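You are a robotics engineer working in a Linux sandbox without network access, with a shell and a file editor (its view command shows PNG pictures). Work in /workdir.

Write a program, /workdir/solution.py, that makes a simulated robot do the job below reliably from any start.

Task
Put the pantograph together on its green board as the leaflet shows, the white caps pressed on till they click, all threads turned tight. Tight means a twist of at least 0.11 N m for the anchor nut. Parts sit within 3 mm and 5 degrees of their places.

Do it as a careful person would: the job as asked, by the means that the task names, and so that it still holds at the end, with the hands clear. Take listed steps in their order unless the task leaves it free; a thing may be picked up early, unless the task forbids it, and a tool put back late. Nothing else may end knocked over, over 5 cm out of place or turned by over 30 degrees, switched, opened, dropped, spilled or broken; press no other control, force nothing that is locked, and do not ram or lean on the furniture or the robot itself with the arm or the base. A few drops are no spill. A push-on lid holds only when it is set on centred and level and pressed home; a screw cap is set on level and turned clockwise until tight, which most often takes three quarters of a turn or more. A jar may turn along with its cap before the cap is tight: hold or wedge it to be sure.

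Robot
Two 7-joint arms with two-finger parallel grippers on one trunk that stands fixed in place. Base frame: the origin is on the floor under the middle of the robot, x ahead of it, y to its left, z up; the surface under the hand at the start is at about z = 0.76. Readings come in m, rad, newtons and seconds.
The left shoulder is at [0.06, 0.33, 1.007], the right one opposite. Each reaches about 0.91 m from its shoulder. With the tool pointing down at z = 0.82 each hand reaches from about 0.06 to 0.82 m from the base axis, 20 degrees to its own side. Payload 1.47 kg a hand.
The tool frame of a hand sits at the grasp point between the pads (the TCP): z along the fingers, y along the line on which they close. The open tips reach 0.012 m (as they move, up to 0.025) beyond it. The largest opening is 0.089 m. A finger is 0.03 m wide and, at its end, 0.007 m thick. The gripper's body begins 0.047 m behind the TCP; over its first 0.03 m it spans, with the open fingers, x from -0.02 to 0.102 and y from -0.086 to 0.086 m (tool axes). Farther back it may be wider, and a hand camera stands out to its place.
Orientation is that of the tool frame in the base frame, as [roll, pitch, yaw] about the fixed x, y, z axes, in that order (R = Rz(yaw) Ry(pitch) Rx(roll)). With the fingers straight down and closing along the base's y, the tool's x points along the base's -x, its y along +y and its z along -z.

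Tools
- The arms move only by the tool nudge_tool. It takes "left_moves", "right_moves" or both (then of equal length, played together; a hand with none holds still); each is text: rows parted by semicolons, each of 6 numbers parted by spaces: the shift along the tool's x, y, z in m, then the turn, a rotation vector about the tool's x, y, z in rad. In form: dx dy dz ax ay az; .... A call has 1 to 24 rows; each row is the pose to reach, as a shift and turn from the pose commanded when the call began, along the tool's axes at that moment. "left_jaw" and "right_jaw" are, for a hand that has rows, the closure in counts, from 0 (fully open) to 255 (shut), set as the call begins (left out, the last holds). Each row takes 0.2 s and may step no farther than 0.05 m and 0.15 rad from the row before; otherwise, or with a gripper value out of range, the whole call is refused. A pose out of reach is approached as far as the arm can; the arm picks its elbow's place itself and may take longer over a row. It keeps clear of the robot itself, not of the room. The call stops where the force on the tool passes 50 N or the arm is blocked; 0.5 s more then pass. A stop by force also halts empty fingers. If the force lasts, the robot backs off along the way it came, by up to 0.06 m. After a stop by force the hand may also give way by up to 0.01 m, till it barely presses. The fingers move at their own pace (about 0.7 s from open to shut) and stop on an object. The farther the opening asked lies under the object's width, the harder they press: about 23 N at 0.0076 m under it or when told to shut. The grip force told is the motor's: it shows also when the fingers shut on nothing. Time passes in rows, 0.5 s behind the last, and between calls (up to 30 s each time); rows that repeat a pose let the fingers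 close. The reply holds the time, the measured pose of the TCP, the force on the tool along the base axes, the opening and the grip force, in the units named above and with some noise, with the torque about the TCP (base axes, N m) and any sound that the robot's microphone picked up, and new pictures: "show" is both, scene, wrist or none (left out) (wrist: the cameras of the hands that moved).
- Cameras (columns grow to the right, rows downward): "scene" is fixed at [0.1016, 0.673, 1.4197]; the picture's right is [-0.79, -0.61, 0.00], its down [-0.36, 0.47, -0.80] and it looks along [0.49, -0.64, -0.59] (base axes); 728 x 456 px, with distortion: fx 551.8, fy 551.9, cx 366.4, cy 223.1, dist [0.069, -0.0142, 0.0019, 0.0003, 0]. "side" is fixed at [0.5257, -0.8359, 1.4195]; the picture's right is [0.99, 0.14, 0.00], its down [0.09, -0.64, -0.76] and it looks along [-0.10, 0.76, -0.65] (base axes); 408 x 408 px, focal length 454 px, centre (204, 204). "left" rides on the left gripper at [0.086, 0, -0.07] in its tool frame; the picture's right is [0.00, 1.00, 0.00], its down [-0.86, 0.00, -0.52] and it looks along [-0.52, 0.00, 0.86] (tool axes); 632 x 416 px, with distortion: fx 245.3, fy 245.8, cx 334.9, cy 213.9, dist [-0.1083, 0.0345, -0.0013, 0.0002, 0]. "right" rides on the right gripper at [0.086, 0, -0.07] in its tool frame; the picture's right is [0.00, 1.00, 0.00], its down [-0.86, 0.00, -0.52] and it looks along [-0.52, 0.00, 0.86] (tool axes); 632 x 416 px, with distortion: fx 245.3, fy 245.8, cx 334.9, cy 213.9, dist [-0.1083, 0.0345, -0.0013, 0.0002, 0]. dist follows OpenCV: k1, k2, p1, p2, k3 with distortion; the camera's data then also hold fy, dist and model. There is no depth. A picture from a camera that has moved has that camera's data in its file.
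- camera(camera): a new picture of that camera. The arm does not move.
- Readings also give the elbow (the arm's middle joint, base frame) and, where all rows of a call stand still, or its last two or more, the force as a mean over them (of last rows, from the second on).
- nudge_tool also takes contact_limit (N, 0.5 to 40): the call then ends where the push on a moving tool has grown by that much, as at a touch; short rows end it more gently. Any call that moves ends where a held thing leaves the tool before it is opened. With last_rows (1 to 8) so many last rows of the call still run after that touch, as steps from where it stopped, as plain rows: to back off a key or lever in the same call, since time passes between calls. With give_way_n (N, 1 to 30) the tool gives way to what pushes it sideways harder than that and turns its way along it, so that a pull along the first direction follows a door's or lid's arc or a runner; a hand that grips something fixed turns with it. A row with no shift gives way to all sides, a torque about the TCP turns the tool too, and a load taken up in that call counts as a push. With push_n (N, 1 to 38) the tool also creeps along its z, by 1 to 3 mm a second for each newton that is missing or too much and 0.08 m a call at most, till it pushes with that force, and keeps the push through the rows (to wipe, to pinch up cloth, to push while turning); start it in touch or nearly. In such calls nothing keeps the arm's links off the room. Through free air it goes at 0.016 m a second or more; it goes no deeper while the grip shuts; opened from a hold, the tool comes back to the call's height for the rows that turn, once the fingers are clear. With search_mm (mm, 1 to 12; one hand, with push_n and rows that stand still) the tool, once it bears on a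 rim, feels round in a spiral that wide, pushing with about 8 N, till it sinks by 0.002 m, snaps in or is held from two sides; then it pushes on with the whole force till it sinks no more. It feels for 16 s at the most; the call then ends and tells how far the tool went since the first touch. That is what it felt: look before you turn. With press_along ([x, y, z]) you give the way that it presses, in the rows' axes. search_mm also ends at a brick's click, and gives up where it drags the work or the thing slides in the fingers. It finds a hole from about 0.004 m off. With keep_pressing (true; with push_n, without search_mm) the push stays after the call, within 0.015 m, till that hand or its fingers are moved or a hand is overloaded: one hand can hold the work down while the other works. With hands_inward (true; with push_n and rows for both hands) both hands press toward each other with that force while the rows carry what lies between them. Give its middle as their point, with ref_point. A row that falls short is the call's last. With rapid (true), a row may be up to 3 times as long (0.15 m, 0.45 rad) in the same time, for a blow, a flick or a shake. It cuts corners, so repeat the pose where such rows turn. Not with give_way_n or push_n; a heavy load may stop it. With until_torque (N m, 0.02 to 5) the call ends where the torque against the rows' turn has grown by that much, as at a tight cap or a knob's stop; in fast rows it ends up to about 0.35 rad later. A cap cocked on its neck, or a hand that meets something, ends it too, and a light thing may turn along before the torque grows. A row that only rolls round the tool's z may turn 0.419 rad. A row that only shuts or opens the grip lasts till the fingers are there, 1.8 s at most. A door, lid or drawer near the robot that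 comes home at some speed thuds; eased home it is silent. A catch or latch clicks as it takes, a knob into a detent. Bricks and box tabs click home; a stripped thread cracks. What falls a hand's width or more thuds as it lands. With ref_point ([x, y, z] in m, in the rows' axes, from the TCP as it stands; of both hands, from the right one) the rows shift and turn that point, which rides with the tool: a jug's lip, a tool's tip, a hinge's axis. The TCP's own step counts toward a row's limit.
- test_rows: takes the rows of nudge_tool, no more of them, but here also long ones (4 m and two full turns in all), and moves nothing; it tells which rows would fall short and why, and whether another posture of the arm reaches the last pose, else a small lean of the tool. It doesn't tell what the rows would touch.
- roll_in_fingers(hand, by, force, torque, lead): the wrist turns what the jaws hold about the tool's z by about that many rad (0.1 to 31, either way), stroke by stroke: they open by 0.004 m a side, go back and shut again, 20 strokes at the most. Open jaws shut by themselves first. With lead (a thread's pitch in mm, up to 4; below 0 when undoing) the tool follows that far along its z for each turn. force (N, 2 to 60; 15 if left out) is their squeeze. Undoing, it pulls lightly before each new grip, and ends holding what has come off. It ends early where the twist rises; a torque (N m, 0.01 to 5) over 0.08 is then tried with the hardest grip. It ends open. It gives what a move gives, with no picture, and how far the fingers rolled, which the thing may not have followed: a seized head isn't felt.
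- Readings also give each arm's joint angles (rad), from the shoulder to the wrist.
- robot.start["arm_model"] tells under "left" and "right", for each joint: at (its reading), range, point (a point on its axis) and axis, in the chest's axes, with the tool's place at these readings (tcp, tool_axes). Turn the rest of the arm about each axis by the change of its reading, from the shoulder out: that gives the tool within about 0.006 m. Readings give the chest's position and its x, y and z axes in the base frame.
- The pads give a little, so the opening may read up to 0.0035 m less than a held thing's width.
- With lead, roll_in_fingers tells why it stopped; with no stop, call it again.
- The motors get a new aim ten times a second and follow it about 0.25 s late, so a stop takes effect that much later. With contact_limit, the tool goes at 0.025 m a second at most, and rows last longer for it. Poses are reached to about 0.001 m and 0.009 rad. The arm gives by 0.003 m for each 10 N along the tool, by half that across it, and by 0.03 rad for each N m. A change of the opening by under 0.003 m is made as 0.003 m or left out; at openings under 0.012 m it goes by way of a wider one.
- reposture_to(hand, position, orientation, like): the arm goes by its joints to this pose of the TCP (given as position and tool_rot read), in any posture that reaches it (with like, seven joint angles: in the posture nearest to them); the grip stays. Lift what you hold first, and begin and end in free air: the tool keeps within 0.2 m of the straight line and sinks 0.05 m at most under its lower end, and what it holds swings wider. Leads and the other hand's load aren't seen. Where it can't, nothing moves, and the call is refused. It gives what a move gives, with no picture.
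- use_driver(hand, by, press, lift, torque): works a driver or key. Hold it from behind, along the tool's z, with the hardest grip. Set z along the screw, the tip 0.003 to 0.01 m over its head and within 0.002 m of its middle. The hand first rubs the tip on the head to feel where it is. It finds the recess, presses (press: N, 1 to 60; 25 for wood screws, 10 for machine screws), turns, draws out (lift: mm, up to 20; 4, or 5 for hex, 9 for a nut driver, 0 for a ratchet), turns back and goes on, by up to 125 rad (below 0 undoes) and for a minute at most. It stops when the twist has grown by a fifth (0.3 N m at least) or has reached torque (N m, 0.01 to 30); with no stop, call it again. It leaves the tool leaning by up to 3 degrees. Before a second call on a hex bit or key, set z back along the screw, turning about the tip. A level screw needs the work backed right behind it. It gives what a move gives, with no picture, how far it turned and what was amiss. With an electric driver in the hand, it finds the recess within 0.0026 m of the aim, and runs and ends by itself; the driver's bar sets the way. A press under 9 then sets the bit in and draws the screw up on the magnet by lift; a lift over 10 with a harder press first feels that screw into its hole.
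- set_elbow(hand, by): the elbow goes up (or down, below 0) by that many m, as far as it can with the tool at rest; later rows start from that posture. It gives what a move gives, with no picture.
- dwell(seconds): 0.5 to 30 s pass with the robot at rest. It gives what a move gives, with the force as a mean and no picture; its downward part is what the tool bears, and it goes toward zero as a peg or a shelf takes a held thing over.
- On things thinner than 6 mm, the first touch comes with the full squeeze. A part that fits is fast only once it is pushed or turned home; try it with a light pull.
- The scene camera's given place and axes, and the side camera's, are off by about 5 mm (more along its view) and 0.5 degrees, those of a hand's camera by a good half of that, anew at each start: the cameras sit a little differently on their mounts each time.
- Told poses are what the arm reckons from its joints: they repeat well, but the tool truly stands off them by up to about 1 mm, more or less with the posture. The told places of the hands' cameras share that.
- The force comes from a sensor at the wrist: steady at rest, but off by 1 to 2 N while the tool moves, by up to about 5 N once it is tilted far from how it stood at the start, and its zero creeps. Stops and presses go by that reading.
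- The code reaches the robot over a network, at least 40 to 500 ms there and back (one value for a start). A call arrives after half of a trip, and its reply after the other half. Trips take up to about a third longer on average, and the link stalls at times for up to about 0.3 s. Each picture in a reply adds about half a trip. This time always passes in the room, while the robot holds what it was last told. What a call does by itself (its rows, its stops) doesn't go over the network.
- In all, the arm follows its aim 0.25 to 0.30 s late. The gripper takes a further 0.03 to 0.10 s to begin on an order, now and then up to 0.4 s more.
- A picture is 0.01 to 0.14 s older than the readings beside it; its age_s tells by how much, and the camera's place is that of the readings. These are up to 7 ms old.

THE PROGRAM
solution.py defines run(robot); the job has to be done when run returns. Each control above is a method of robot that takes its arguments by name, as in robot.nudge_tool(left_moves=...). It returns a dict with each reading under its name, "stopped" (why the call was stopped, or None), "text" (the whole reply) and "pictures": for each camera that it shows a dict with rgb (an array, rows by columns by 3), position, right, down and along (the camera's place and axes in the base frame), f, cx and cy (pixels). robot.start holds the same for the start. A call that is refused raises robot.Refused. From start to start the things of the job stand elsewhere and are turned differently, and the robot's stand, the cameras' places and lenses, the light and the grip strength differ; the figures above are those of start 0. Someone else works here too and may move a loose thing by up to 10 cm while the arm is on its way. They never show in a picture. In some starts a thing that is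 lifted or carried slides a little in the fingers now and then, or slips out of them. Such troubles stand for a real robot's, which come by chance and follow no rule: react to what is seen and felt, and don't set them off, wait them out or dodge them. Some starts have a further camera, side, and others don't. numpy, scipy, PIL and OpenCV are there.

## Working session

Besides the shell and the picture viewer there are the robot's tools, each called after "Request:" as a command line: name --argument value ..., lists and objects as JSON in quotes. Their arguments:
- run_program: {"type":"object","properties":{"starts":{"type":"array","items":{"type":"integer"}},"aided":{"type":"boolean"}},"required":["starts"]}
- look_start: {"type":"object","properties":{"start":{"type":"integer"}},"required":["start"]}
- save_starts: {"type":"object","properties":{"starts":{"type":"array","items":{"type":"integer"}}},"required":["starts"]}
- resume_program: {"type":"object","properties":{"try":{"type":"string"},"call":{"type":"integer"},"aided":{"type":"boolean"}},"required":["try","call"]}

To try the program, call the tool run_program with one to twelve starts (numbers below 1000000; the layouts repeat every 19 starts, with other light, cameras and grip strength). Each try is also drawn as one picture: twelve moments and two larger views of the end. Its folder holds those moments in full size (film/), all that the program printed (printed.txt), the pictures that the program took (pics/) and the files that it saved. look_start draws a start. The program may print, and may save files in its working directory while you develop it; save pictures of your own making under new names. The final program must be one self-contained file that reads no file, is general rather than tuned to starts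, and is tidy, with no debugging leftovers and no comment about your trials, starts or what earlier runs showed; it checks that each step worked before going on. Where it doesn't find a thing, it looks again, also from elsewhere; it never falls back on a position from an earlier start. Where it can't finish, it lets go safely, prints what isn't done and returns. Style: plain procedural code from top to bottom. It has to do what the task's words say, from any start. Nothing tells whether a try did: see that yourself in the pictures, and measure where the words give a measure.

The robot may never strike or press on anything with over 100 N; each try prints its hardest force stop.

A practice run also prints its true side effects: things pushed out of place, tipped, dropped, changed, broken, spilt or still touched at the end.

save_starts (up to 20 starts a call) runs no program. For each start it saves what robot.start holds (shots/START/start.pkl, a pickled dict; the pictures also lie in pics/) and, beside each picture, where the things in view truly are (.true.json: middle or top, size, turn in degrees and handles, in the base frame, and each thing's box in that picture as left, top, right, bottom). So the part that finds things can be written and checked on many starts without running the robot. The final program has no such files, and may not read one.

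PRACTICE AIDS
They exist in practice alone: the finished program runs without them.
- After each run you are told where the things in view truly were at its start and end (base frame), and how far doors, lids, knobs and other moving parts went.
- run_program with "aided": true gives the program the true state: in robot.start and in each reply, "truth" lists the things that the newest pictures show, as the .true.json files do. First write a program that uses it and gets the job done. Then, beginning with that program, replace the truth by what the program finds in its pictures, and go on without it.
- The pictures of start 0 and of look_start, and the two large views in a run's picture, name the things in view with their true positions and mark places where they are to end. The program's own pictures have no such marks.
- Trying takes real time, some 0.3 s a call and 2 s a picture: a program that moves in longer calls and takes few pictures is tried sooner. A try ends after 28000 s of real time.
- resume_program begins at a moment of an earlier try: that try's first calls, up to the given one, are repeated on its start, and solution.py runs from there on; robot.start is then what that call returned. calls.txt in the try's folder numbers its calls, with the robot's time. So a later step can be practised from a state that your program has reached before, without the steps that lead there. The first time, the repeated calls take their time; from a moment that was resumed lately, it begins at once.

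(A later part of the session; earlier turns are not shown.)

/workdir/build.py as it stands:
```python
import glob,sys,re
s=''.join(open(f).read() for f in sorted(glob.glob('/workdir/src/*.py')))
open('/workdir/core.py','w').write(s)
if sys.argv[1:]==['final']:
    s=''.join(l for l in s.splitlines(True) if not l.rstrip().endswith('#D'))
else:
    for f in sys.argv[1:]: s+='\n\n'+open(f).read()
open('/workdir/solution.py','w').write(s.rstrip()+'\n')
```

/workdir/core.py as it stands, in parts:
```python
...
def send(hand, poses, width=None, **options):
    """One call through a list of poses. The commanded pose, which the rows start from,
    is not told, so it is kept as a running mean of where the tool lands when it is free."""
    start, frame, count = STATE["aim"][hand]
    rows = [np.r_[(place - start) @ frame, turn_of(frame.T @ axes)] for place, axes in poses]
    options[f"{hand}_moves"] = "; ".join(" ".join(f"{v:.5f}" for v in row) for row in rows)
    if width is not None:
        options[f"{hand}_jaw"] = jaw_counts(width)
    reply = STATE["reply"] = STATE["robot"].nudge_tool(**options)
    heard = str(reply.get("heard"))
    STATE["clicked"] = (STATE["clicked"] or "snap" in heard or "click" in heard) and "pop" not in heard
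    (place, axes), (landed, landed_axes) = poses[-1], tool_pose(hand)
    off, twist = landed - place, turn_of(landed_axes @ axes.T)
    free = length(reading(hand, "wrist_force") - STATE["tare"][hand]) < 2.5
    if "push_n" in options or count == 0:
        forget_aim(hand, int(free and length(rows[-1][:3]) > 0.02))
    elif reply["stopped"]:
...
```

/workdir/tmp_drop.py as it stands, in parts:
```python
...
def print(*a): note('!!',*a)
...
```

Request:
run_program --starts '[140,141,142,143,144,145,146,147,148,149,150,151]'

```text
start 140: the program ran to its end; ended at 1432 s after 359 calls; force stops 0; side effects: none; picture: runs/058_start140/film.png
truly, at the start (base frame, m): setting board middle [0.575, -0.071, 0.778], turned -92.0 degrees; pivot foot middle [0.442, -0.366, 0.782], turned 56.0 degrees; pivot foot middle [0.53, -0.439, 0.782], turned -178.0 degrees; pivot foot middle [0.489, -0.41, 0.782], turned -178.0 degrees; tracer foot middle [0.639, -0.483, 0.778], turned -79.0 degrees; long arm middle [0.575, 0.285, 0.776], turned 0.0 degrees; long arm middle [0.575, 0.235, 0.776], turned 0.0 degrees; short arm middle [0.575, 0.185, 0.776], turned 0.0 degrees; short arm middle [0.575, 0.135, 0.776], turned 0.0 degrees; lead holder middle [0.59, -0.307, 0.773], turned 27.0 degrees; ring weight middle [0.54, -0.35, 0.771], turned 107.0 degrees; pivot cap middle [0.55, -0.306, 0.772], turned -108.0 degrees; pivot cap middle [0.722, -0.346, 0.766], turned -56.0 degrees; pivot cap middle [0.689, -0.478, 0.769], turned 67.0 degrees; pivot cap middle [0.629, -0.279, 0.772], turned 32.0 degrees; anchor nut middle [0.663, -0.373, 0.772], turned 58.0 degrees
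truly, at the end (base frame, m): setting board middle [0.575, -0.071, 0.778], turned -92.0 degrees; pivot foot middle [0.58, -0.006, 0.783], turned 93.0 degrees; pivot foot middle [0.576, -0.135, 0.783], turned -154.0 degrees; pivot foot middle [0.658, -0.073, 0.783], turned 28.0 degrees; tracer foot middle [0.498, -0.068, 0.783], turned -29.0 degrees; long arm middle [0.577, -0.135, 0.788], turned -142.0 degrees; long arm middle [0.581, -0.005, 0.783], turned -41.0 degrees; short arm middle [0.537, -0.102, 0.783], turned -41.0 degrees; short arm middle [0.539, -0.037, 0.788], turned 37.0 degrees; lead holder middle [0.495, -0.198, 0.798], turned 43.0 degrees; ring weight middle [0.495, -0.197, 0.813], turned 117.0 degrees; pivot cap middle [0.498, -0.068, 0.798], turned -116.0 degrees; pivot cap middle [0.576, -0.135, 0.798], turned -38.0 degrees; pivot cap middle [0.58, -0.006, 0.798], turned 166.0 degrees; pivot cap middle [0.658, -0.073, 0.798], turned 66.0 degrees; anchor nut middle [0.502, 0.062, 0.792], turned 113.0 degrees
The pantograph is put together.

start 141: the program ran to its end; ended at 1358 s after 355 calls; force stops 0; side effects: none; picture: runs/058_start141/film.png
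truly, at the start (base frame, m): setting board middle [0.529, -0.083, 0.778], turned -89.0 degrees; pivot foot middle [0.625, -0.328, 0.782], turned -15.0 degrees; pivot foot middle [0.404, -0.366, 0.782], turned 94.0 degrees; pivot foot middle [0.672, -0.286, 0.778], turned 113.0 degrees; tracer foot middle [0.566, -0.46, 0.782], turned -136.0 degrees; long arm middle [0.519, 0.286, 0.776], turned -1.0 degrees; long arm middle [0.519, 0.236, 0.776], turned -1.0 degrees; short arm middle [0.518, 0.186, 0.776], turned -1.0 degrees; short arm middle [0.517, 0.136, 0.776], turned -1.0 degrees; lead holder middle [0.475, -0.393, 0.773], turned 151.0 degrees; ring weight middle [0.619, -0.423, 0.771], turned -34.0 degrees; pivot cap middle [0.404, -0.404, 0.772], turned -128.0 degrees; pivot cap middle [0.48, -0.427, 0.772], turned -74.0 degrees; pivot cap middle [0.411, -0.312, 0.772], turned -10.0 degrees; pivot cap middle [0.645, -0.364, 0.772], turned 95.0 degrees; anchor nut middle [0.383, -0.258, 0.766], turned -68.0 degrees
truly, at the end (base frame, m): setting board middle [0.528, -0.084, 0.778], turned -89.0 degrees; pivot foot middle [0.53, -0.019, 0.783], turned 43.0 degrees; pivot foot middle [0.533, -0.149, 0.783], turned 160.0 degrees; pivot foot middle [0.611, -0.082, 0.783], turned -97.0 degrees; tracer foot middle [0.451, -0.086, 0.783], turned -88.0 degrees; long arm middle [0.531, -0.019, 0.783], turned -38.0 degrees; long arm middle [0.533, -0.149, 0.788], turned 40.0 degrees; short arm middle [0.491, -0.052, 0.788], turned 40.0 degrees; short arm middle [0.492, -0.117, 0.783], turned -38.0 degrees; lead holder middle [0.454, -0.215, 0.798], turned 102.0 degrees; ring weight middle [0.454, -0.214, 0.813], turned -8.0 degrees; pivot cap middle [0.611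, -0.082, 0.798], turned -55.0 degrees; pivot cap middle [0.451, -0.086, 0.798], turned 6.0 degrees; pivot cap middle [0.53, -0.019, 0.798], turned 22.0 degrees; pivot cap middle [0.533, -0.149, 0.798], turned 121.0 degrees; anchor nut middle [0.448, 0.044, 0.792], turned 34.0 degrees
The pantograph is put together.

start 142: the program ran to its end; ended at 1489 s after 374 calls; force stops 0; side effects: none; picture: runs/058_start142/film.png
truly, at the start (base frame, m): setting board middle [0.48, 0.067, 0.778], turned -88.0 degrees; pivot foot middle [0.33, -0.246, 0.779], turned 146.0 degrees; pivot foot middle [0.579, -0.123, 0.782], turned -177.0 degrees; pivot foot middle [0.387, -0.138, 0.782], turned 54.0 degrees; tracer foot middle [0.437, -0.137, 0.782], turned -72.0 degrees; long arm middle [0.468, 0.434, 0.776], turned 4.0 degrees; long arm middle [0.472, 0.384, 0.776], turned 4.0 degrees; short arm middle [0.475, 0.335, 0.776], turned 4.0 degrees; short arm middle [0.479, 0.285, 0.776], turned 4.0 degrees; lead holder middle [0.482, -0.271, 0.773], turned -84.0 degrees; ring weight middle [0.33, -0.19, 0.769], turned 53.0 degrees; pivot cap middle [0.505, -0.331, 0.769], turned -5.0 degrees; pivot cap middle [0.417, -0.26, 0.772], turned 25.0 degrees; pivot cap middle [0.343, -0.138, 0.772], turned -18.0 degrees; pivot cap middle [0.377, -0.292, 0.772], turned -151.0 degrees; anchor nut middle [0.438, -0.184, 0.772], turned 42.0 degrees
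truly, at the end (base frame, m): setting board middle [0.479, 0.068, 0.778], turned -88.0 degrees; pivot foot middle [0.48, 0.133, 0.783], turned 178.0 degrees; pivot foot middle [0.485, 0.003, 0.783], turned -139.0 degrees; pivot foot middle [0.562, 0.071, 0.783], turned -170.0 degrees; tracer foot middle [0.402, 0.065, 0.783], turned -63.0 degrees; long arm middle [0.485, 0.004, 0.788], turned 41.0 degrees; long arm middle [0.48, 0.133, 0.783], turned -37.0 degrees; short arm middle [0.441, 0.099, 0.788], turned 41.0 degrees; short arm middle [0.444, 0.034, 0.783], turned -37.0 degrees; lead holder middle [0.407, -0.064, 0.798], turned -155.0 degrees; ring weight middle [0.407, -0.065, 0.813], turned 47.0 degrees; pivot cap middle [0.402, 0.065, 0.798], turned 61.0 degrees; pivot cap middle [0.562, 0.071, 0.798], turned 114.0 degrees; pivot cap middle [0.485, 0.003, 0.798], turned -10.0 degrees; pivot cap middle [0.48, 0.133, 0.798], turned -116.0 degrees; anchor nut middle [0.398, 0.195, 0.792], turned 82.0 degrees
The pantograph is put together.

start 143: the program ran to its end; ended at 1662 s after 438 calls; force stops 0; side effects: none; picture: runs/058_start143/film.png
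truly, at the start (base frame, m): setting board middle [0.466, 0.069, 0.778], turned -93.0 degrees; pivot foot middle [0.511, -0.259, 0.782], turned -129.0 degrees; pivot foot middle [0.518, -0.303, 0.782], turned 37.0 degrees; pivot foot middle [0.378, -0.246, 0.782], turned -153.0 degrees; tracer foot middle [0.574, -0.333, 0.778], turned 85.0 degrees; long arm middle [0.46, 0.439, 0.776], turned 2.0 degrees; long arm middle [0.462, 0.389, 0.776], turned 2.0 degrees; short arm middle [0.464, 0.339, 0.776], turned 2.0 degrees; short arm middle [0.466, 0.289, 0.776], turned 2.0 degrees; lead holder middle [0.431, -0.192, 0.773], turned -161.0 degrees; ring weight middle [0.443, -0.236, 0.771], turned 149.0 degrees; pivot cap middle [0.588, -0.283, 0.772], turned 175.0 degrees; pivot cap middle [0.328, -0.283, 0.769], turned -79.0 degrees; pivot cap middle [0.586, -0.201, 0.772], turned 41.0 degrees; pivot cap middle [0.444, -0.333, 0.766], turned -132.0 degrees; anchor nut middle [0.331, -0.31, 0.767], turned 104.0 degrees
truly, at the end (base frame, m): setting board middle [0.466, 0.069, 0.778], turned -93.0 degrees; pivot foot middle [0.467, 0.004, 0.783], turned -92.0 degrees; pivot foot middle [0.473, 0.134, 0.783], turned 138.0 degrees; pivot foot middle [0.549, 0.066, 0.783], turned -28.0 degrees; tracer foot middle [0.39, 0.073, 0.783], turned -123.0 degrees; long arm middle [0.467, 0.004, 0.788], turned 37.0 degrees; long arm middle [0.472, 0.134, 0.783], turned -42.0 degrees; short arm middle [0.431, 0.103, 0.788], turned 36.0 degrees; short arm middle [0.428, 0.038, 0.783], turned -42.0 degrees; lead holder middle [0.384, -0.057, 0.798], turned -169.0 degrees; ring weight middle [0.385, -0.058, 0.813], turned 157.0 degrees; pivot cap middle [0.467, 0.004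, 0.798], turned -128.0 degrees; pivot cap middle [0.549, 0.066, 0.798], turned 25.0 degrees; pivot cap middle [0.473, 0.134, 0.798], turned 71.0 degrees; pivot cap middle [0.39, 0.073, 0.798], turned -1.0 degrees; anchor nut middle [0.395, 0.203, 0.792], turned 171.0 degrees
The pantograph is put together.

start 144: the program ran to its end; ended at 1671 s after 409 calls; force stops 0; side effects: none; picture: runs/058_start144/film.png
truly, at the start (base frame, m): setting board middle [0.518, -0.022, 0.778], turned -88.0 degrees; pivot foot middle [0.568, -0.401, 0.782], turned -158.0 degrees; pivot foot middle [0.478, -0.21, 0.779], turned -54.0 degrees; pivot foot middle [0.616, -0.316, 0.782], turned -105.0 degrees; tracer foot middle [0.45, -0.434, 0.778], turned -115.0 degrees; long arm middle [0.516, 0.351, 0.776], turned 0.0 degrees; long arm middle [0.516, 0.301, 0.776], turned 0.0 degrees; short arm middle [0.516, 0.251, 0.776], turned 0.0 degrees; short arm middle [0.516, 0.201, 0.776], turned 0.0 degrees; lead holder middle [0.405, -0.386, 0.773], turned -143.0 degrees; ring weight middle [0.477, -0.357, 0.771], turned -80.0 degrees; pivot cap middle [0.41, -0.252, 0.772], turned -45.0 degrees; pivot cap middle [0.64, -0.426, 0.77], turned -70.0 degrees; pivot cap middle [0.376, -0.327, 0.769], turned -87.0 degrees; pivot cap middle [0.483, -0.292, 0.772], turned 2.0 degrees; anchor nut middle [0.519, -0.415, 0.772], turned 148.0 degrees
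truly, at the end (base frame, m): setting board middle [0.518, -0.022, 0.778], turned -88.0 degrees; pivot foot middle [0.523, -0.087, 0.783], turned -123.0 degrees; pivot foot middle [0.601, -0.019, 0.783], turned -139.0 degrees; pivot foot middle [0.518, 0.043, 0.783], turned -56.0 degrees; tracer foot middle [0.441, -0.026, 0.783], turned 23.0 degrees; long arm middle [0.523, -0.087, 0.788], turned 41.0 degrees; long arm middle [0.518, 0.042, 0.783], turned -37.0 degrees; short arm middle [0.479, 0.008, 0.788], turned 41.0 degrees; short arm middle [0.482, -0.057, 0.783], turned -37.0 degrees; lead holder middle [0.446, -0.155, 0.798], turned 146.0 degrees; ring weight middle [0.446, -0.155, 0.813], turned -16.0 degrees; pivot cap middle [0.601, -0.019, 0.798], turned -19.0 degrees; pivot cap middle [0.441, -0.026, 0.798], turned 30.0 degrees; pivot cap middle [0.523, -0.087, 0.798], turned 45.0 degrees; pivot cap middle [0.518, 0.043, 0.798], turned 30.0 degrees; anchor nut middle [0.435, 0.104, 0.792], turned -144.0 degrees
The pantograph is put together.

start 145: the program ran to its end; ended at 1843 s after 467 calls; force stops 0; side effects: none; picture: runs/058_start145/film.png
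truly, at the start (base frame, m): setting board middle [0.443, 0.029, 0.778], turned -90.0 degrees; pivot foot middle [0.388, -0.245, 0.782], turned 125.0 degrees; pivot foot middle [0.531, -0.258, 0.782], turned -70.0 degrees; pivot foot middle [0.414, -0.297, 0.782], turned -96.0 degrees; tracer foot middle [0.589, -0.394, 0.771], turned 6.0 degrees; long arm middle [0.454, 0.393, 0.776], turned 3.0 degrees; long arm middle [0.457, 0.343, 0.776], turned 3.0 degrees; short arm middle [0.46, 0.293, 0.776], turned 3.0 degrees; short arm middle [0.463, 0.244, 0.776], turned 3.0 degrees; lead holder middle [0.618, -0.158, 0.767], turned -76.0 degrees; ring weight middle [0.419, -0.367, 0.771], turned 31.0 degrees; pivot cap middle [0.371, -0.31, 0.772], turned 96.0 degrees; pivot cap middle [0.33, -0.336, 0.766], turned 122.0 degrees; pivot cap middle [0.573, -0.274, 0.772], turned -76.0 degrees; pivot cap middle [0.523, -0.301, 0.772], turned 161.0 degrees; anchor nut middle [0.474, -0.243, 0.772], turned 64.0 degrees
truly, at the end (base frame, m): setting board middle [0.443, 0.029, 0.778], turned -90.0 degrees; pivot foot middle [0.527, 0.03, 0.783], turned -142.0 degrees; pivot foot middle [0.446, 0.094, 0.783], turned -91.0 degrees; pivot foot middle [0.447, -0.035, 0.783], turned -21.0 degrees; tracer foot middle [0.367, 0.029, 0.783], turned 43.0 degrees; long arm middle [0.447, -0.035, 0.788], turned 39.0 degrees; long arm middle [0.447, 0.094, 0.783], turned -39.0 degrees; short arm middle [0.407, -0.003, 0.783], turned -39.0 degrees; short arm middle [0.407, 0.062, 0.788], turned 39.0 degrees; lead holder middle [0.367, -0.1, 0.798], turned 142.0 degrees; ring weight middle [0.367, -0.1, 0.813], turned 63.0 degrees; pivot cap middle [0.447, -0.035, 0.798],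 turned 127.0 degrees; pivot cap middle [0.367, 0.029, 0.798], turned 165.0 degrees; pivot cap middle [0.446, 0.094, 0.798], turned -33.0 degrees; pivot cap middle [0.527, 0.03, 0.798], turned -172.0 degrees; anchor nut middle [0.366, 0.159, 0.792], turned 127.0 degrees
foot left: a foot is not where it was seen
foot left: a part slipped out of the right hand
foot tracer: a tracer has moved
The pantograph is put together.

start 146: the program ran to its end; ended at 1546 s after 387 calls; force stops 0; side effects: none; picture: runs/058_start146/film.png
truly, at the start (base frame, m): setting board middle [0.661, 0.071, 0.778], turned -86.0 degrees; pivot foot middle [0.763, -0.175, 0.782], turned 14.0 degrees; pivot foot middle [0.55, -0.195, 0.782], turned 122.0 degrees; pivot foot middle [0.678, -0.294, 0.782], turned -15.0 degrees; tracer foot middle [0.809, -0.162, 0.782], turned -108.0 degrees; long arm middle [0.677, 0.441, 0.776], turned -3.0 degrees; long arm middle [0.674, 0.391, 0.776], turned -3.0 degrees; short arm middle [0.671, 0.341, 0.776], turned -3.0 degrees; short arm middle [0.669, 0.291, 0.776], turned -3.0 degrees; lead holder middle [0.528, -0.145, 0.767], turned -16.0 degrees; ring weight middle [0.63, -0.134, 0.771], turned -73.0 degrees; pivot cap middle [0.757, -0.262, 0.772], turned -72.0 degrees; pivot cap middle [0.641, -0.2, 0.772], turned -18.0 degrees; pivot cap middle [0.541, -0.259, 0.772], turned 163.0 degrees; pivot cap middle [0.633, -0.242, 0.772], turned 96.0 degrees; anchor nut middle [0.717, -0.202, 0.772], turned -131.0 degrees
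truly, at the end (base frame, m): setting board middle [0.66, 0.071, 0.778], turned -86.0 degrees; pivot foot middle [0.658, 0.136, 0.783], turned 45.0 degrees; pivot foot middle [0.743, 0.077, 0.783], turned 156.0 degrees; pivot foot middle [0.668, 0.006, 0.783], turned 20.0 degrees; tracer foot middle [0.584, 0.065, 0.783], turned -104.0 degrees; long arm middle [0.669, 0.006, 0.788], turned 43.0 degrees; long arm middle [0.658, 0.135, 0.783], turned -35.0 degrees; short arm middle [0.621, 0.1, 0.788], turned 43.0 degrees; short arm middle [0.626, 0.035, 0.783], turned -35.0 degrees; lead holder middle [0.594, -0.065, 0.798], turned 77.0 degrees; ring weight middle [0.595, -0.065, 0.813], turned -38.0 degrees; pivot cap middle [0.584, 0.065, 0.798], turned -49.0 degrees; pivot cap middle [0.743, 0.077, 0.798], turned 7.0 degrees; pivot cap middle [0.658, 0.136, 0.798], turned -168.0 degrees; pivot cap middle [0.668, 0.006, 0.798], turned 145.0 degrees; anchor nut middle [0.574, 0.195, 0.792], turned -81.0 degrees
The pantograph is put together.

start 147: the program ran to its end; ended at 1436 s after 369 calls; force stops 0; side effects: none; picture: runs/058_start147/film.png
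truly, at the start (base frame, m): setting board middle [0.68, 0.12, 0.778], turned -90.0 degrees; pivot foot middle [0.714, -0.125, 0.782], turned 162.0 degrees; pivot foot middle [0.632, -0.199, 0.782], turned -40.0 degrees; pivot foot middle [0.723, -0.214, 0.782], turned -63.0 degrees; tracer foot middle [0.785, -0.284, 0.778], turned -90.0 degrees; long arm middle [0.675, 0.491, 0.776], turned 1.0 degrees; long arm middle [0.676, 0.441, 0.776], turned 1.0 degrees; short arm middle [0.676, 0.391, 0.776], turned 1.0 degrees; short arm middle [0.677, 0.341, 0.776], turned 1.0 degrees; lead holder middle [0.718, -0.179, 0.773], turned -106.0 degrees; ring weight middle [0.658, -0.281, 0.769], turned -97.0 degrees; pivot cap middle [0.789, -0.092, 0.772], turned 142.0 degrees; pivot cap middle [0.542, -0.21, 0.772], turned -161.0 degrees; pivot cap middle [0.669, -0.131, 0.772], turned 164.0 degrees; pivot cap middle [0.641, -0.093, 0.772], turned 159.0 degrees; anchor nut middle [0.541, -0.075, 0.772], turned 7.0 degrees
truly, at the end (base frame, m): setting board middle [0.679, 0.12, 0.778], turned -90.0 degrees; pivot foot middle [0.681, 0.186, 0.783], turned -133.0 degrees; pivot foot middle [0.762, 0.121, 0.783], turned -15.0 degrees; pivot foot middle [0.683, 0.056, 0.783], turned 11.0 degrees; tracer foot middle [0.602, 0.12, 0.783], turned -39.0 degrees; long arm middle [0.683, 0.056, 0.788], turned 39.0 degrees; long arm middle [0.681, 0.186, 0.783], turned -38.0 degrees; short arm middle [0.642, 0.088, 0.783], turned -39.0 degrees; short arm middle [0.642, 0.153, 0.788], turned 40.0 degrees; lead holder middle [0.603, -0.01, 0.798], turned 94.0 degrees; ring weight middle [0.603, -0.01, 0.813], turned -38.0 degrees; pivot cap middle [0.762, 0.121, 0.798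], turned 118.0 degrees; pivot cap middle [0.681, 0.186, 0.798], turned -161.0 degrees; pivot cap middle [0.683, 0.056, 0.798], turned 179.0 degrees; pivot cap middle [0.602, 0.12, 0.798], turned -168.0 degrees; anchor nut middle [0.602, 0.25, 0.792], turned 29.0 degrees
The pantograph is put together.

start 148: the program ran to its end; ended at 1551 s after 391 calls; force stops 0; side effects: none; picture: runs/058_start148/film.png
truly, at the start (base frame, m): setting board middle [0.514, 0.076, 0.778], turned -87.0 degrees; pivot foot middle [0.596, -0.304, 0.782], turned -70.0 degrees; pivot foot middle [0.673, -0.149, 0.778], turned 13.0 degrees; pivot foot middle [0.552, -0.252, 0.782], turned -30.0 degrees; tracer foot middle [0.402, -0.255, 0.782], turned -57.0 degrees; long arm middle [0.514, 0.449, 0.776], turned -3.0 degrees; long arm middle [0.512, 0.399, 0.776], turned -3.0 degrees; short arm middle [0.51, 0.349, 0.776], turned -3.0 degrees; short arm middle [0.507, 0.299, 0.776], turned -3.0 degrees; lead holder middle [0.5, -0.294, 0.773], turned 145.0 degrees; ring weight middle [0.401, -0.315, 0.771], turned -159.0 degrees; pivot cap middle [0.575, -0.176, 0.772], turned 26.0 degrees; pivot cap middle [0.413, -0.111, 0.769], turned -80.0 degrees; pivot cap middle [0.415, -0.2, 0.772], turned -58.0 degrees; pivot cap middle [0.659, -0.204, 0.772], turned -141.0 degrees; anchor nut middle [0.468, -0.185, 0.772], turned -147.0 degrees
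truly, at the end (base frame, m): setting board middle [0.513, 0.075, 0.778], turned -86.0 degrees; pivot foot middle [0.52, 0.01, 0.783], turned -59.0 degrees; pivot foot middle [0.512, 0.14, 0.783], turned 113.0 degrees; pivot foot middle [0.596, 0.08, 0.783], turned -2.0 degrees; tracer foot middle [0.436, 0.07, 0.783], turned -18.0 degrees; long arm middle [0.52, 0.011, 0.788], turned 43.0 degrees; long arm middle [0.512, 0.14, 0.783], turned -36.0 degrees; short arm middle [0.474, 0.106, 0.788], turned 42.0 degrees; short arm middle [0.478, 0.041, 0.783], turned -36.0 degrees; lead holder middle [0.444, -0.06, 0.798], turned 33.0 degrees; ring weight middle [0.444, -0.06, 0.813], turned -128.0 degrees; pivot cap middle [0.512, 0.14, 0.798], turned 61.0 degrees; pivot cap middle [0.436, 0.07, 0.798], turned -99.0 degrees; pivot cap middle [0.52, 0.01, 0.798], turned -43.0 degrees; pivot cap middle [0.596, 0.08, 0.798], turned -99.0 degrees; anchor nut middle [0.428, 0.2, 0.792], turned -142.0 degrees
foot left: a part slipped out of the right hand
foot top: a part slipped out of the right hand
The pantograph is put together.

start 149: the program ran to its end; ended at 1284 s after 323 calls; force stops 0; side effects: none; picture: runs/058_start149/film.png
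truly, at the start (base frame, m): setting board middle [0.61, 0.067, 0.778], turned -87.0 degrees; pivot foot middle [0.753, -0.169, 0.782], turned -80.0 degrees; pivot foot middle [0.728, -0.255, 0.782], turned -126.0 degrees; pivot foot middle [0.567, -0.333, 0.776], turned -34.0 degrees; tracer foot middle [0.504, -0.237, 0.782], turned 153.0 degrees; long arm middle [0.615, 0.451, 0.776], turned 5.0 degrees; long arm middle [0.619, 0.401, 0.776], turned 5.0 degrees; short arm middle [0.623, 0.351, 0.776], turned 5.0 degrees; short arm middle [0.627, 0.301, 0.776], turned 5.0 degrees; lead holder middle [0.543, -0.286, 0.773], turned 47.0 degrees; ring weight middle [0.671, -0.147, 0.771], turned -85.0 degrees; pivot cap middle [0.753, -0.216, 0.772], turned 81.0 degrees; pivot cap middle [0.668, -0.188, 0.772], turned 57.0 degrees; pivot cap middle [0.739, -0.331, 0.766], turned 47.0 degrees; pivot cap middle [0.579, -0.148, 0.772], turned 138.0 degrees; anchor nut middle [0.515, -0.194, 0.772], turned 101.0 degrees
truly, at the end (base frame, m): setting board middle [0.61, 0.068, 0.778], turned -87.0 degrees; pivot foot middle [0.609, 0.133, 0.783], turned -54.0 degrees; pivot foot middle [0.693, 0.072, 0.783], turned -80.0 degrees; pivot foot middle [0.617, 0.003, 0.783], turned 34.0 degrees; tracer foot middle [0.533, 0.064, 0.783], turned 154.0 degrees; long arm middle [0.617, 0.003, 0.788], turned 42.0 degrees; long arm middle [0.61, 0.133, 0.783], turned -36.0 degrees; short arm middle [0.572, 0.098, 0.788], turned 42.0 degrees; short arm middle [0.575, 0.033, 0.783], turned -36.0 degrees; lead holder middle [0.541, -0.066, 0.798], turned 155.0 degrees; ring weight middle [0.541, -0.067, 0.813], turned -83.0 degrees; pivot cap middle [0.609, 0.133, 0.798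], turned 112.0 degrees; pivot cap middle [0.617, 0.003, 0.798], turned 14.0 degrees; pivot cap middle [0.533, 0.064, 0.798], turned 85.0 degrees; pivot cap middle [0.693, 0.072, 0.798], turned 133.0 degrees; anchor nut middle [0.526, 0.194, 0.792], turned 130.0 degrees
The pantograph is put together.

start 150: the program ran to its end; ended at 1398 s after 352 calls; force stops 0; side effects: none; picture: runs/058_start150/film.png
truly, at the start (base frame, m): setting board middle [0.516, -0.024, 0.778], turned -88.0 degrees; pivot foot middle [0.672, -0.238, 0.776], turned -109.0 degrees; pivot foot middle [0.412, -0.349, 0.782], turned 175.0 degrees; pivot foot middle [0.65, -0.287, 0.782], turned 130.0 degrees; tracer foot middle [0.463, -0.262, 0.782], turned 45.0 degrees; long arm middle [0.518, 0.345, 0.776], turned -5.0 degrees; long arm middle [0.514, 0.295, 0.776], turned -5.0 degrees; short arm middle [0.51, 0.246, 0.776], turned -5.0 degrees; short arm middle [0.506, 0.196, 0.776], turned -5.0 degrees; lead holder middle [0.457, -0.198, 0.767], turned -66.0 degrees; ring weight middle [0.516, -0.297, 0.771], turned -173.0 degrees; pivot cap middle [0.411, -0.239, 0.772], turned -173.0 degrees; pivot cap middle [0.377, -0.284, 0.766], turned -176.0 degrees; pivot cap middle [0.587, -0.346, 0.772], turned 18.0 degrees; pivot cap middle [0.614, -0.235, 0.772], turned -28.0 degrees; anchor nut middle [0.527, -0.237, 0.772], turned -5.0 degrees
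truly, at the end (base frame, m): setting board middle [0.515, -0.025, 0.778], turned -87.0 degrees; pivot foot middle [0.521, -0.09, 0.783], turned -89.0 degrees; pivot foot middle [0.515, 0.04, 0.783], turned -147.0 degrees; pivot foot middle [0.598, -0.021, 0.783], turned 150.0 degrees; tracer foot middle [0.438, -0.029, 0.783], turned 79.0 degrees; long arm middle [0.522, -0.09, 0.788], turned 41.0 degrees; long arm middle [0.515, 0.04, 0.783], turned -36.0 degrees; short arm middle [0.477, 0.005, 0.788], turned 42.0 degrees; short arm middle [0.48, -0.06, 0.783], turned -36.0 degrees; lead holder middle [0.444, -0.158, 0.798], turned -55.0 degrees; ring weight middle [0.444, -0.158, 0.813], turned -141.0 degrees; pivot cap middle [0.438, -0.029, 0.798], turned -120.0 degrees; pivot cap middle [0.515, 0.04, 0.798], turned -138.0 degrees; pivot cap middle [0.521, -0.09, 0.798], turned 18.0 degrees; pivot cap middle [0.598, -0.021, 0.798], turned -64.0 degrees; anchor nut middle [0.432, 0.101, 0.792], turned 23.0 degrees
cap top: a cap has moved
The pantograph is put together.

start 151: the program ran to its end; ended at 1359 s after 332 calls; force stops 1, the hardest at 50 N; side effects: none; picture: runs/058_start151/film.png
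truly, at the start (base frame, m): setting board middle [0.648, -0.033, 0.778], turned 85.0 degrees; pivot foot middle [0.714, -0.401, 0.782], turned -154.0 degrees; pivot foot middle [0.528, -0.416, 0.782], turned 129.0 degrees; pivot foot middle [0.611, -0.361, 0.782], turned 56.0 degrees; tracer foot middle [0.667, -0.369, 0.782], turned 107.0 degrees; long arm middle [0.632, 0.356, 0.776], turned -1.0 degrees; long arm middle [0.631, 0.306, 0.776], turned -1.0 degrees; short arm middle [0.631, 0.256, 0.776], turned -1.0 degrees; short arm middle [0.63, 0.206, 0.776], turned -1.0 degrees; lead holder middle [0.718, -0.325, 0.773], turned 176.0 degrees; ring weight middle [0.497, -0.317, 0.771], turned -80.0 degrees; pivot cap middle [0.603, -0.267, 0.772], turned -179.0 degrees; pivot cap middle [0.628, -0.321, 0.772], turned 22.0 degrees; pivot cap middle [0.506, -0.24, 0.772], turned 139.0 degrees; pivot cap middle [0.737, -0.231, 0.772], turned 125.0 degrees; anchor nut middle [0.477, -0.392, 0.766], turned -176.0 degrees
truly, at the end (base frame, m): setting board middle [0.648, -0.034, 0.778], turned 85.0 degrees; pivot foot middle [0.639, -0.098, 0.783], turned -130.0 degrees; pivot foot middle [0.565, -0.026, 0.783], turned 173.0 degrees; pivot foot middle [0.651, 0.031, 0.783], turned 60.0 degrees; tracer foot middle [0.725, -0.04, 0.783], turned -104.0 degrees; long arm middle [0.651, 0.031, 0.788], turned 34.0 degrees; long arm middle [0.639, -0.098, 0.783], turned -44.0 degrees; short arm middle [0.682, -0.069, 0.788], turned -146.0 degrees; short arm middle [0.688, -0.004, 0.783], turned -43.0 degrees; lead holder middle [0.737, 0.089, 0.798], turned 22.0 degrees; ring weight middle [0.737, 0.089, 0.813], turned 24.0 degrees; pivot cap middle [0.565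, -0.026, 0.798], turned -166.0 degrees; pivot cap middle [0.725, -0.04, 0.798], turned 60.0 degrees; pivot cap middle [0.651, 0.031, 0.798], turned 158.0 degrees; pivot cap middle [0.639, -0.098, 0.798], turned 62.0 degrees; anchor nut middle [0.714, -0.17, 0.792], turned 157.0 degrees
The pantograph is put together.
```

```bash
cd /workdir; ls runs/058_start151; grep -v "nudge_tool$" runs/058_start151/calls.txt; tail -75 runs/058_start151/calls.txt | tr '\n' ';' | sed 's/nudge_tool//g'; ls runs/058_start151/pics | grep png | tail -50 | tr '\n' ' '; cat runs/058_start151/pics/$(ls runs/058_start151/pics | grep json | tail -1) | head -30
```

```text
calls.txt
film
film.png
pics
printed.txt
solution.py
4 14.3 s reposture_to
17 60.2 s reposture_to
36 121.7 s reposture_to
261 982.4 s roll_in_fingers
263 1031.6 s roll_in_fingers
265 1072.7 s roll_in_fingers
267 1096.3 s roll_in_fingers
269 1109.0 s roll_in_fingers
258 929.7 s ;259 932.2 s ;260 934.9 s ;261 982.4 s roll_in_fingers;262 983.7 s ;263 1031.6 s roll_in_fingers;264 1033.1 s ;265 1072.7 s roll_in_fingers;266 1074.2 s ;267 1096.3 s roll_in_fingers;268 1097.6 s ;269 1109.0 s roll_in_fingers;270 1110.4 s ;271 1114.7 s ;272 1118.5 s ;273 1122.3 s ;274 1127.8 s ;275 1129.1 s ;276 1132.5 s ;277 1135.9 s ;278 1139.3 s ;279 1142.7 s ;280 1178.0 s ;281 1180.3 s ;282 1183.0 s ;283 1185.1 s ;284 1187.1 s ;285 1192.2 s ;286 1193.9 s ;287 1196.2 s ;288 1197.8 s ;289 1199.3 s ;290 1204.2 s ;291 1209.5 s ;292 1210.9 s ;293 1214.4 s ;294 1217.8 s ;295 1221.2 s ;296 1224.6 s ;297 1237.2 s ;298 1239.4 s ;299 1242.2 s ;300 1244.4 s ;301 1246.4 s ;302 1251.5 s ;303 1254.8 s ;304 1256.8 s ;305 1259.5 s ;306 1262.2 s ;307 1264.3 s ;308 1265.7 s ;309 1270.9 s ;310 1273.7 s ;311 1277.6 s ;312 1281.4 s ;313 1286.5 s ;314 1291.8 s ;315 1296.4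 s ;316 1301.0 s ;317 1317.0 s ;318 1319.8 s ;319 1321.8 s ;320 1323.8 s ;321 1328.9 s ;322 1330.3 s ;323 1332.3 s ;324 1336.0 s ;325 1337.7 s ;326 1339.1 s ;327 1343.5 s ;328 1347.3 s ;329 1351.2 s ;330 1352.4 s ;331 1357.5 s ;332 1358.5 s ;277_right.png 280_right.png 281_right.png 282_right.png 283_right.png 285_right.png 287_right.png 288_right.png 294_right.png 295_right.png 296_right.png 298_right.png 299_right.png 300_right.png 301_right.png 303_right.png 305_right.png 307_right.png 322_right.png 323_right.png 324_right.png 326_right.png 327_right.png 329_right.png 330_right.png 331_right.png 333_right.png 335_right.png 345_left.png 346_left.png 347_left.png 348_left.png 349_left.png 351_left.png 353_left.png 356_left.png 357_left.png 364_left.png 365_left.png 366_left.png 368_right.png 369_right.png 370_right.png 371_right.png 373_right.png 377_right.png 378_right.png 382_right.png 383_right.png 384_right.png {"position": [0.7543, 0.0437, 0.9112], "right": [-0.3757, -0.8662, -0.3292], "down": [-0.8233, 0.1489, 0.5477], "along": [-0.4255, 0.4769, -0.7692], "f": 245.3, "cx": 334.9, "cy": 213.9, "fy": 245.8, "dist": [-0.1083, 0.0345, -0.0013, 0.0002, 0], "model": "radial", "age_s": 0.043}
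```

View /workdir/runs/058_start151/film.png

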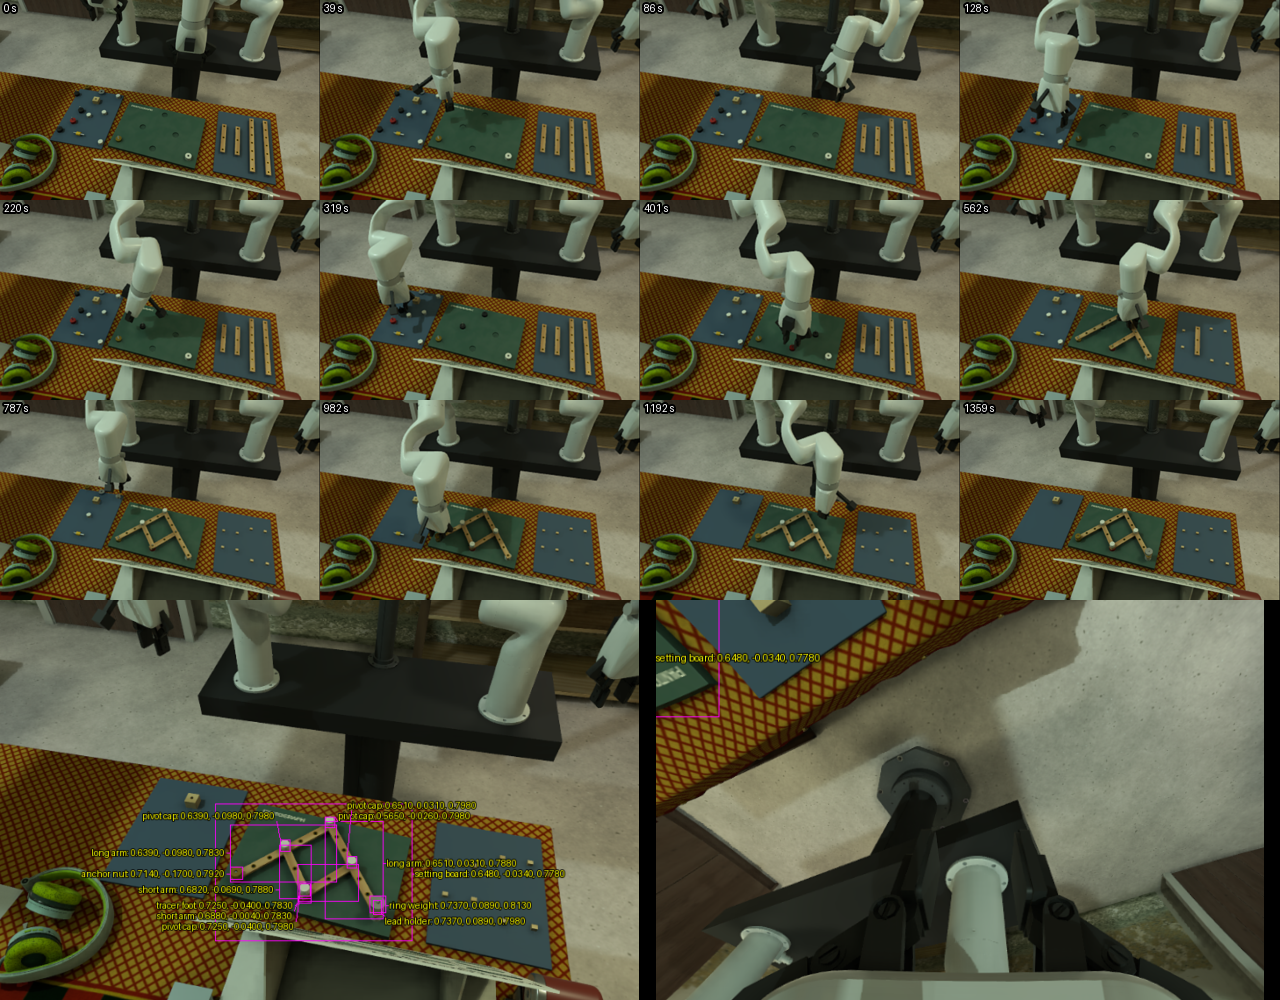

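```bash
cd /workdir && python3 - <<'E'
import glob
for d in sorted(glob.glob('runs/05[678]_start*')):
    L=[l.split() for l in open(d+'/calls.txt')]
    print(d[5:],[round(float(L[i][1])-float(L[i-1][1])) for i in range(len(L)) if L[i][3]=='roll_in_fingers'])
E
```

```text
056_start121 [39, 46, 47, 14, 19]
056_start122 [40, 48, 48, 14, 19]
056_start123 [39, 47, 48, 14, 19]
056_start124 [39, 46, 47, 22, 11]
056_start125 [40, 47, 48, 14, 18]
056_start126 [39, 47, 47, 14, 19]
056_start127 [40, 47, 47, 14, 19]
056_start128 [39, 47, 47, 23, 11]
056_start129 [48, 40, 47, 23, 11]
056_start130 [39, 46, 48, 14, 19]
057_start131 [40, 48, 48, 14, 20]
057_start132 [39, 48, 47, 22, 3, 11, 11]
057_start133 [38, 46, 46, 14, 18]
057_start134 [40, 47, 48, 14, 20]
057_start135 [39, 47, 47, 14, 19]
057_start136 [39, 46, 47, 14, 19]
057_start137 [39, 47, 47, 23, 11]
057_start138 [48, 39, 47, 22, 11]
057_start139 [40, 48, 47, 14, 19]
058_start140 [39, 48, 49, 14, 19]
058_start141 [39, 47, 48, 13, 19]
058_start142 [40, 47, 48, 14, 19]
058_start143 [39, 46, 47, 22, 11]
058_start144 [40, 48, 48, 14, 19]
058_start145 [39, 46, 47, 14, 19]
058_start146 [40, 47, 47, 14, 19]
058_start147 [40, 46, 48, 23, 12]
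058_start148 [39, 47, 48, 22, 12]
058_start149 [39, 47, 47, 14, 19]
058_start150 [39, 46, 47, 13, 20]
058_start151 [48, 48, 40, 22, 11]
```

```bash
cd /workdir && cat tmp_stop.py | head -20 | cut -c1-200; cat dev2.py | cut -c1-200 | head -70
```

```text
SETBACKS=[]
_survey=survey
def survey():
    SETBACKS.append(1)
    if len(SETBACKS)>6: raise SystemError('too many surveys')
    return _survey()
import pickle,time,cProfile,pstats,io
np.set_printoptions(precision=3,suppress=True,linewidth=200)
LOG=[];RAW=[];CALLS=[]
def fmt(x):
    if isinstance(x,(float,np.floating)): return '%.2f'%x
    if isinstance(x,np.ndarray): return str(np.round(x,3 if np.abs(x).max()<1.2 and x.size==3 and abs(x.flat[2]-0.78)<0.05 else 1).tolist()).replace(', ',' ')
    if isinstance(x,list): return '['+' '.join(map(fmt,x))+']'
    return str(x)
import builtins
NOTES=open('notes.txt','w')
def note(*a): builtins.print(' '.join(map(fmt,a)),'#%d c%d'%(len(RAW),len(CALLS)),file=NOTES,flush=True)
def print(*a):
    builtins.print(*a); note('!!',*a)
def keep(tag,x): LOG.append((tag,len(RAW),x))
_last_view=last_view
def last_view(hand):
    v=_last_view(hand)
    p=dict(STATE['reply']['pictures'][hand]); p['rgb']=cv2.imencode('.png',p['rgb'])[1]
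    RAW.append(dict(hand=hand,width=v['width'],picture=p,truth=STATE['reply'].get('truth'),t=STATE['reply']['time_s'],board=STATE.get('board'),done=list(STATE['done']),held=STATE['held'] and dict(STAT
    return v
class Proxy:
    def __init__(s,r): s.r=r; s.start=r.start; s.Refused=r.Refused
    def __getattr__(s,n):
        def f(**k):
            rep=getattr(s.r,n)(**k)
            CALLS.append((n,k,{a:b for a,b in rep.items() if a not in('pictures','truth')},dict(STATE['aim'])))
            return rep
        return f
_run=run
PROFILE=False
def run(robot):
    t=time.process_time(); w=time.time(); pr=cProfile.Profile(time.process_time) if PROFILE else None
    try:
        if pr: pr.enable()
        _run(Proxy(robot))
    finally:
        if pr:
            pr.disable(); s=io.StringIO(); pstats.Stats(pr,stream=s).sort_stats('cumulative').print_stats(70); open('prof.txt','w').write(s.getvalue())
        print('cpu',round(time.process_time()-t),'wall',round(time.time()-w),'sim',STATE['reply']['time_s'],'pictures',len(RAW),'calls',len(CALLS))
        pickle.dump((LOG,RAW,{k:v for k,v in STATE.items() if k not in("robot","reply","views","setbacks")},CALLS),open('log.pkl','wb'))
```

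```bash
cd /workdir && python3 build.py dev2.py && wc -l solution.py
```

```text
2147 solution.py
```

Request:
run_program --starts '[151,170]'

```text
start 151: the program ran to its end; ended at 1412 s after 348 calls; force stops 0; side effects: none; picture: runs/059_start151/film.png
truly, at the start (base frame, m): setting board middle [0.648, -0.033, 0.778], turned 85.0 degrees; pivot foot middle [0.714, -0.401, 0.782], turned -154.0 degrees; pivot foot middle [0.528, -0.416, 0.782], turned 129.0 degrees; pivot foot middle [0.611, -0.361, 0.782], turned 56.0 degrees; tracer foot middle [0.667, -0.369, 0.782], turned 107.0 degrees; long arm middle [0.632, 0.356, 0.776], turned -1.0 degrees; long arm middle [0.631, 0.306, 0.776], turned -1.0 degrees; short arm middle [0.631, 0.256, 0.776], turned -1.0 degrees; short arm middle [0.63, 0.206, 0.776], turned -1.0 degrees; lead holder middle [0.718, -0.325, 0.773], turned 176.0 degrees; ring weight middle [0.497, -0.317, 0.771], turned -80.0 degrees; pivot cap middle [0.603, -0.267, 0.772], turned -179.0 degrees; pivot cap middle [0.628, -0.321, 0.772], turned 22.0 degrees; pivot cap middle [0.506, -0.24, 0.772], turned 139.0 degrees; pivot cap middle [0.737, -0.231, 0.772], turned 125.0 degrees; anchor nut middle [0.477, -0.392, 0.766], turned -176.0 degrees
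truly, at the end (base frame, m): setting board middle [0.647, -0.034, 0.778], turned 85.0 degrees; pivot foot middle [0.639, -0.098, 0.783], turned -132.0 degrees; pivot foot middle [0.565, -0.026, 0.783], turned 174.0 degrees; pivot foot middle [0.65, 0.032, 0.783], turned 82.0 degrees; tracer foot middle [0.725, -0.04, 0.783], turned -105.0 degrees; long arm middle [0.651, 0.031, 0.788], turned 34.0 degrees; long arm middle [0.639, -0.098, 0.783], turned -44.0 degrees; short arm middle [0.682, -0.069, 0.788], turned -146.0 degrees; short arm middle [0.688, -0.004, 0.783], turned -44.0 degrees; lead holder middle [0.736, 0.089, 0.798], turned 64.0 degrees; ring weight middle [0.736, 0.089, 0.813], turned 42.0 degrees; pivot cap middle [0.639, -0.098, 0.798], turned -146.0 degrees; pivot cap middle [0.725, -0.04, 0.798], turned 68.0 degrees; pivot cap middle [0.65, 0.032, 0.798], turned 162.0 degrees; pivot cap middle [0.565, -0.026, 0.798], turned 93.0 degrees; anchor nut middle [0.713, -0.17, 0.792], turned -144.0 degrees
cap left: a cap has moved
The pantograph is put together.
cpu 165 wall 838 sim 1411.8 pictures 208 calls 348

start 170: the program ran to its end; ended at 1608 s after 373 calls; force stops 0; side effects: none; picture: runs/059_start170/film.png
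truly, at the start (base frame, m): setting board middle [0.648, -0.033, 0.778], turned 85.0 degrees; pivot foot middle [0.714, -0.401, 0.782], turned -154.0 degrees; pivot foot middle [0.528, -0.416, 0.782], turned 129.0 degrees; pivot foot middle [0.611, -0.361, 0.782], turned 56.0 degrees; tracer foot middle [0.667, -0.369, 0.782], turned 107.0 degrees; long arm middle [0.632, 0.356, 0.776], turned -1.0 degrees; long arm middle [0.631, 0.306, 0.776], turned -1.0 degrees; short arm middle [0.631, 0.256, 0.776], turned -1.0 degrees; short arm middle [0.63, 0.206, 0.776], turned -1.0 degrees; lead holder middle [0.718, -0.325, 0.773], turned 176.0 degrees; ring weight middle [0.497, -0.317, 0.771], turned -80.0 degrees; pivot cap middle [0.603, -0.267, 0.772], turned -179.0 degrees; pivot cap middle [0.628, -0.321, 0.772], turned 22.0 degrees; pivot cap middle [0.506, -0.24, 0.772], turned 139.0 degrees; pivot cap middle [0.737, -0.231, 0.772], turned 125.0 degrees; anchor nut middle [0.477, -0.392, 0.766], turned -176.0 degrees
truly, at the end (base frame, m): setting board middle [0.648, -0.034, 0.778], turned 85.0 degrees; pivot foot middle [0.565, -0.027, 0.783], turned -118.0 degrees; pivot foot middle [0.639, -0.099, 0.783], turned 149.0 degrees; pivot foot middle [0.651, 0.031, 0.783], turned 35.0 degrees; tracer foot middle [0.725, -0.041, 0.783], turned -110.0 degrees; long arm middle [0.651, 0.031, 0.788], turned 34.0 degrees; long arm middle [0.64, -0.099, 0.783], turned -44.0 degrees; short arm middle [0.682, -0.07, 0.788], turned -146.0 degrees; short arm middle [0.688, -0.005, 0.783], turned -44.0 degrees; lead holder middle [0.737, 0.088, 0.798], turned 123.0 degrees; ring weight middle [0.737, 0.089, 0.813], turned -131.0 degrees; pivot cap middle [0.639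, -0.099, 0.798], turned 178.0 degrees; pivot cap middle [0.725, -0.041, 0.798], turned 66.0 degrees; pivot cap middle [0.651, 0.031, 0.798], turned 163.0 degrees; pivot cap middle [0.565, -0.027, 0.798], turned 74.0 degrees; anchor nut middle [0.713, -0.17, 0.792], turned -100.0 degrees
foot right: a foot is not where it was seen
The pantograph is put together.
cpu 243 wall 1023 sim 1607.5 pictures 213 calls 373
```

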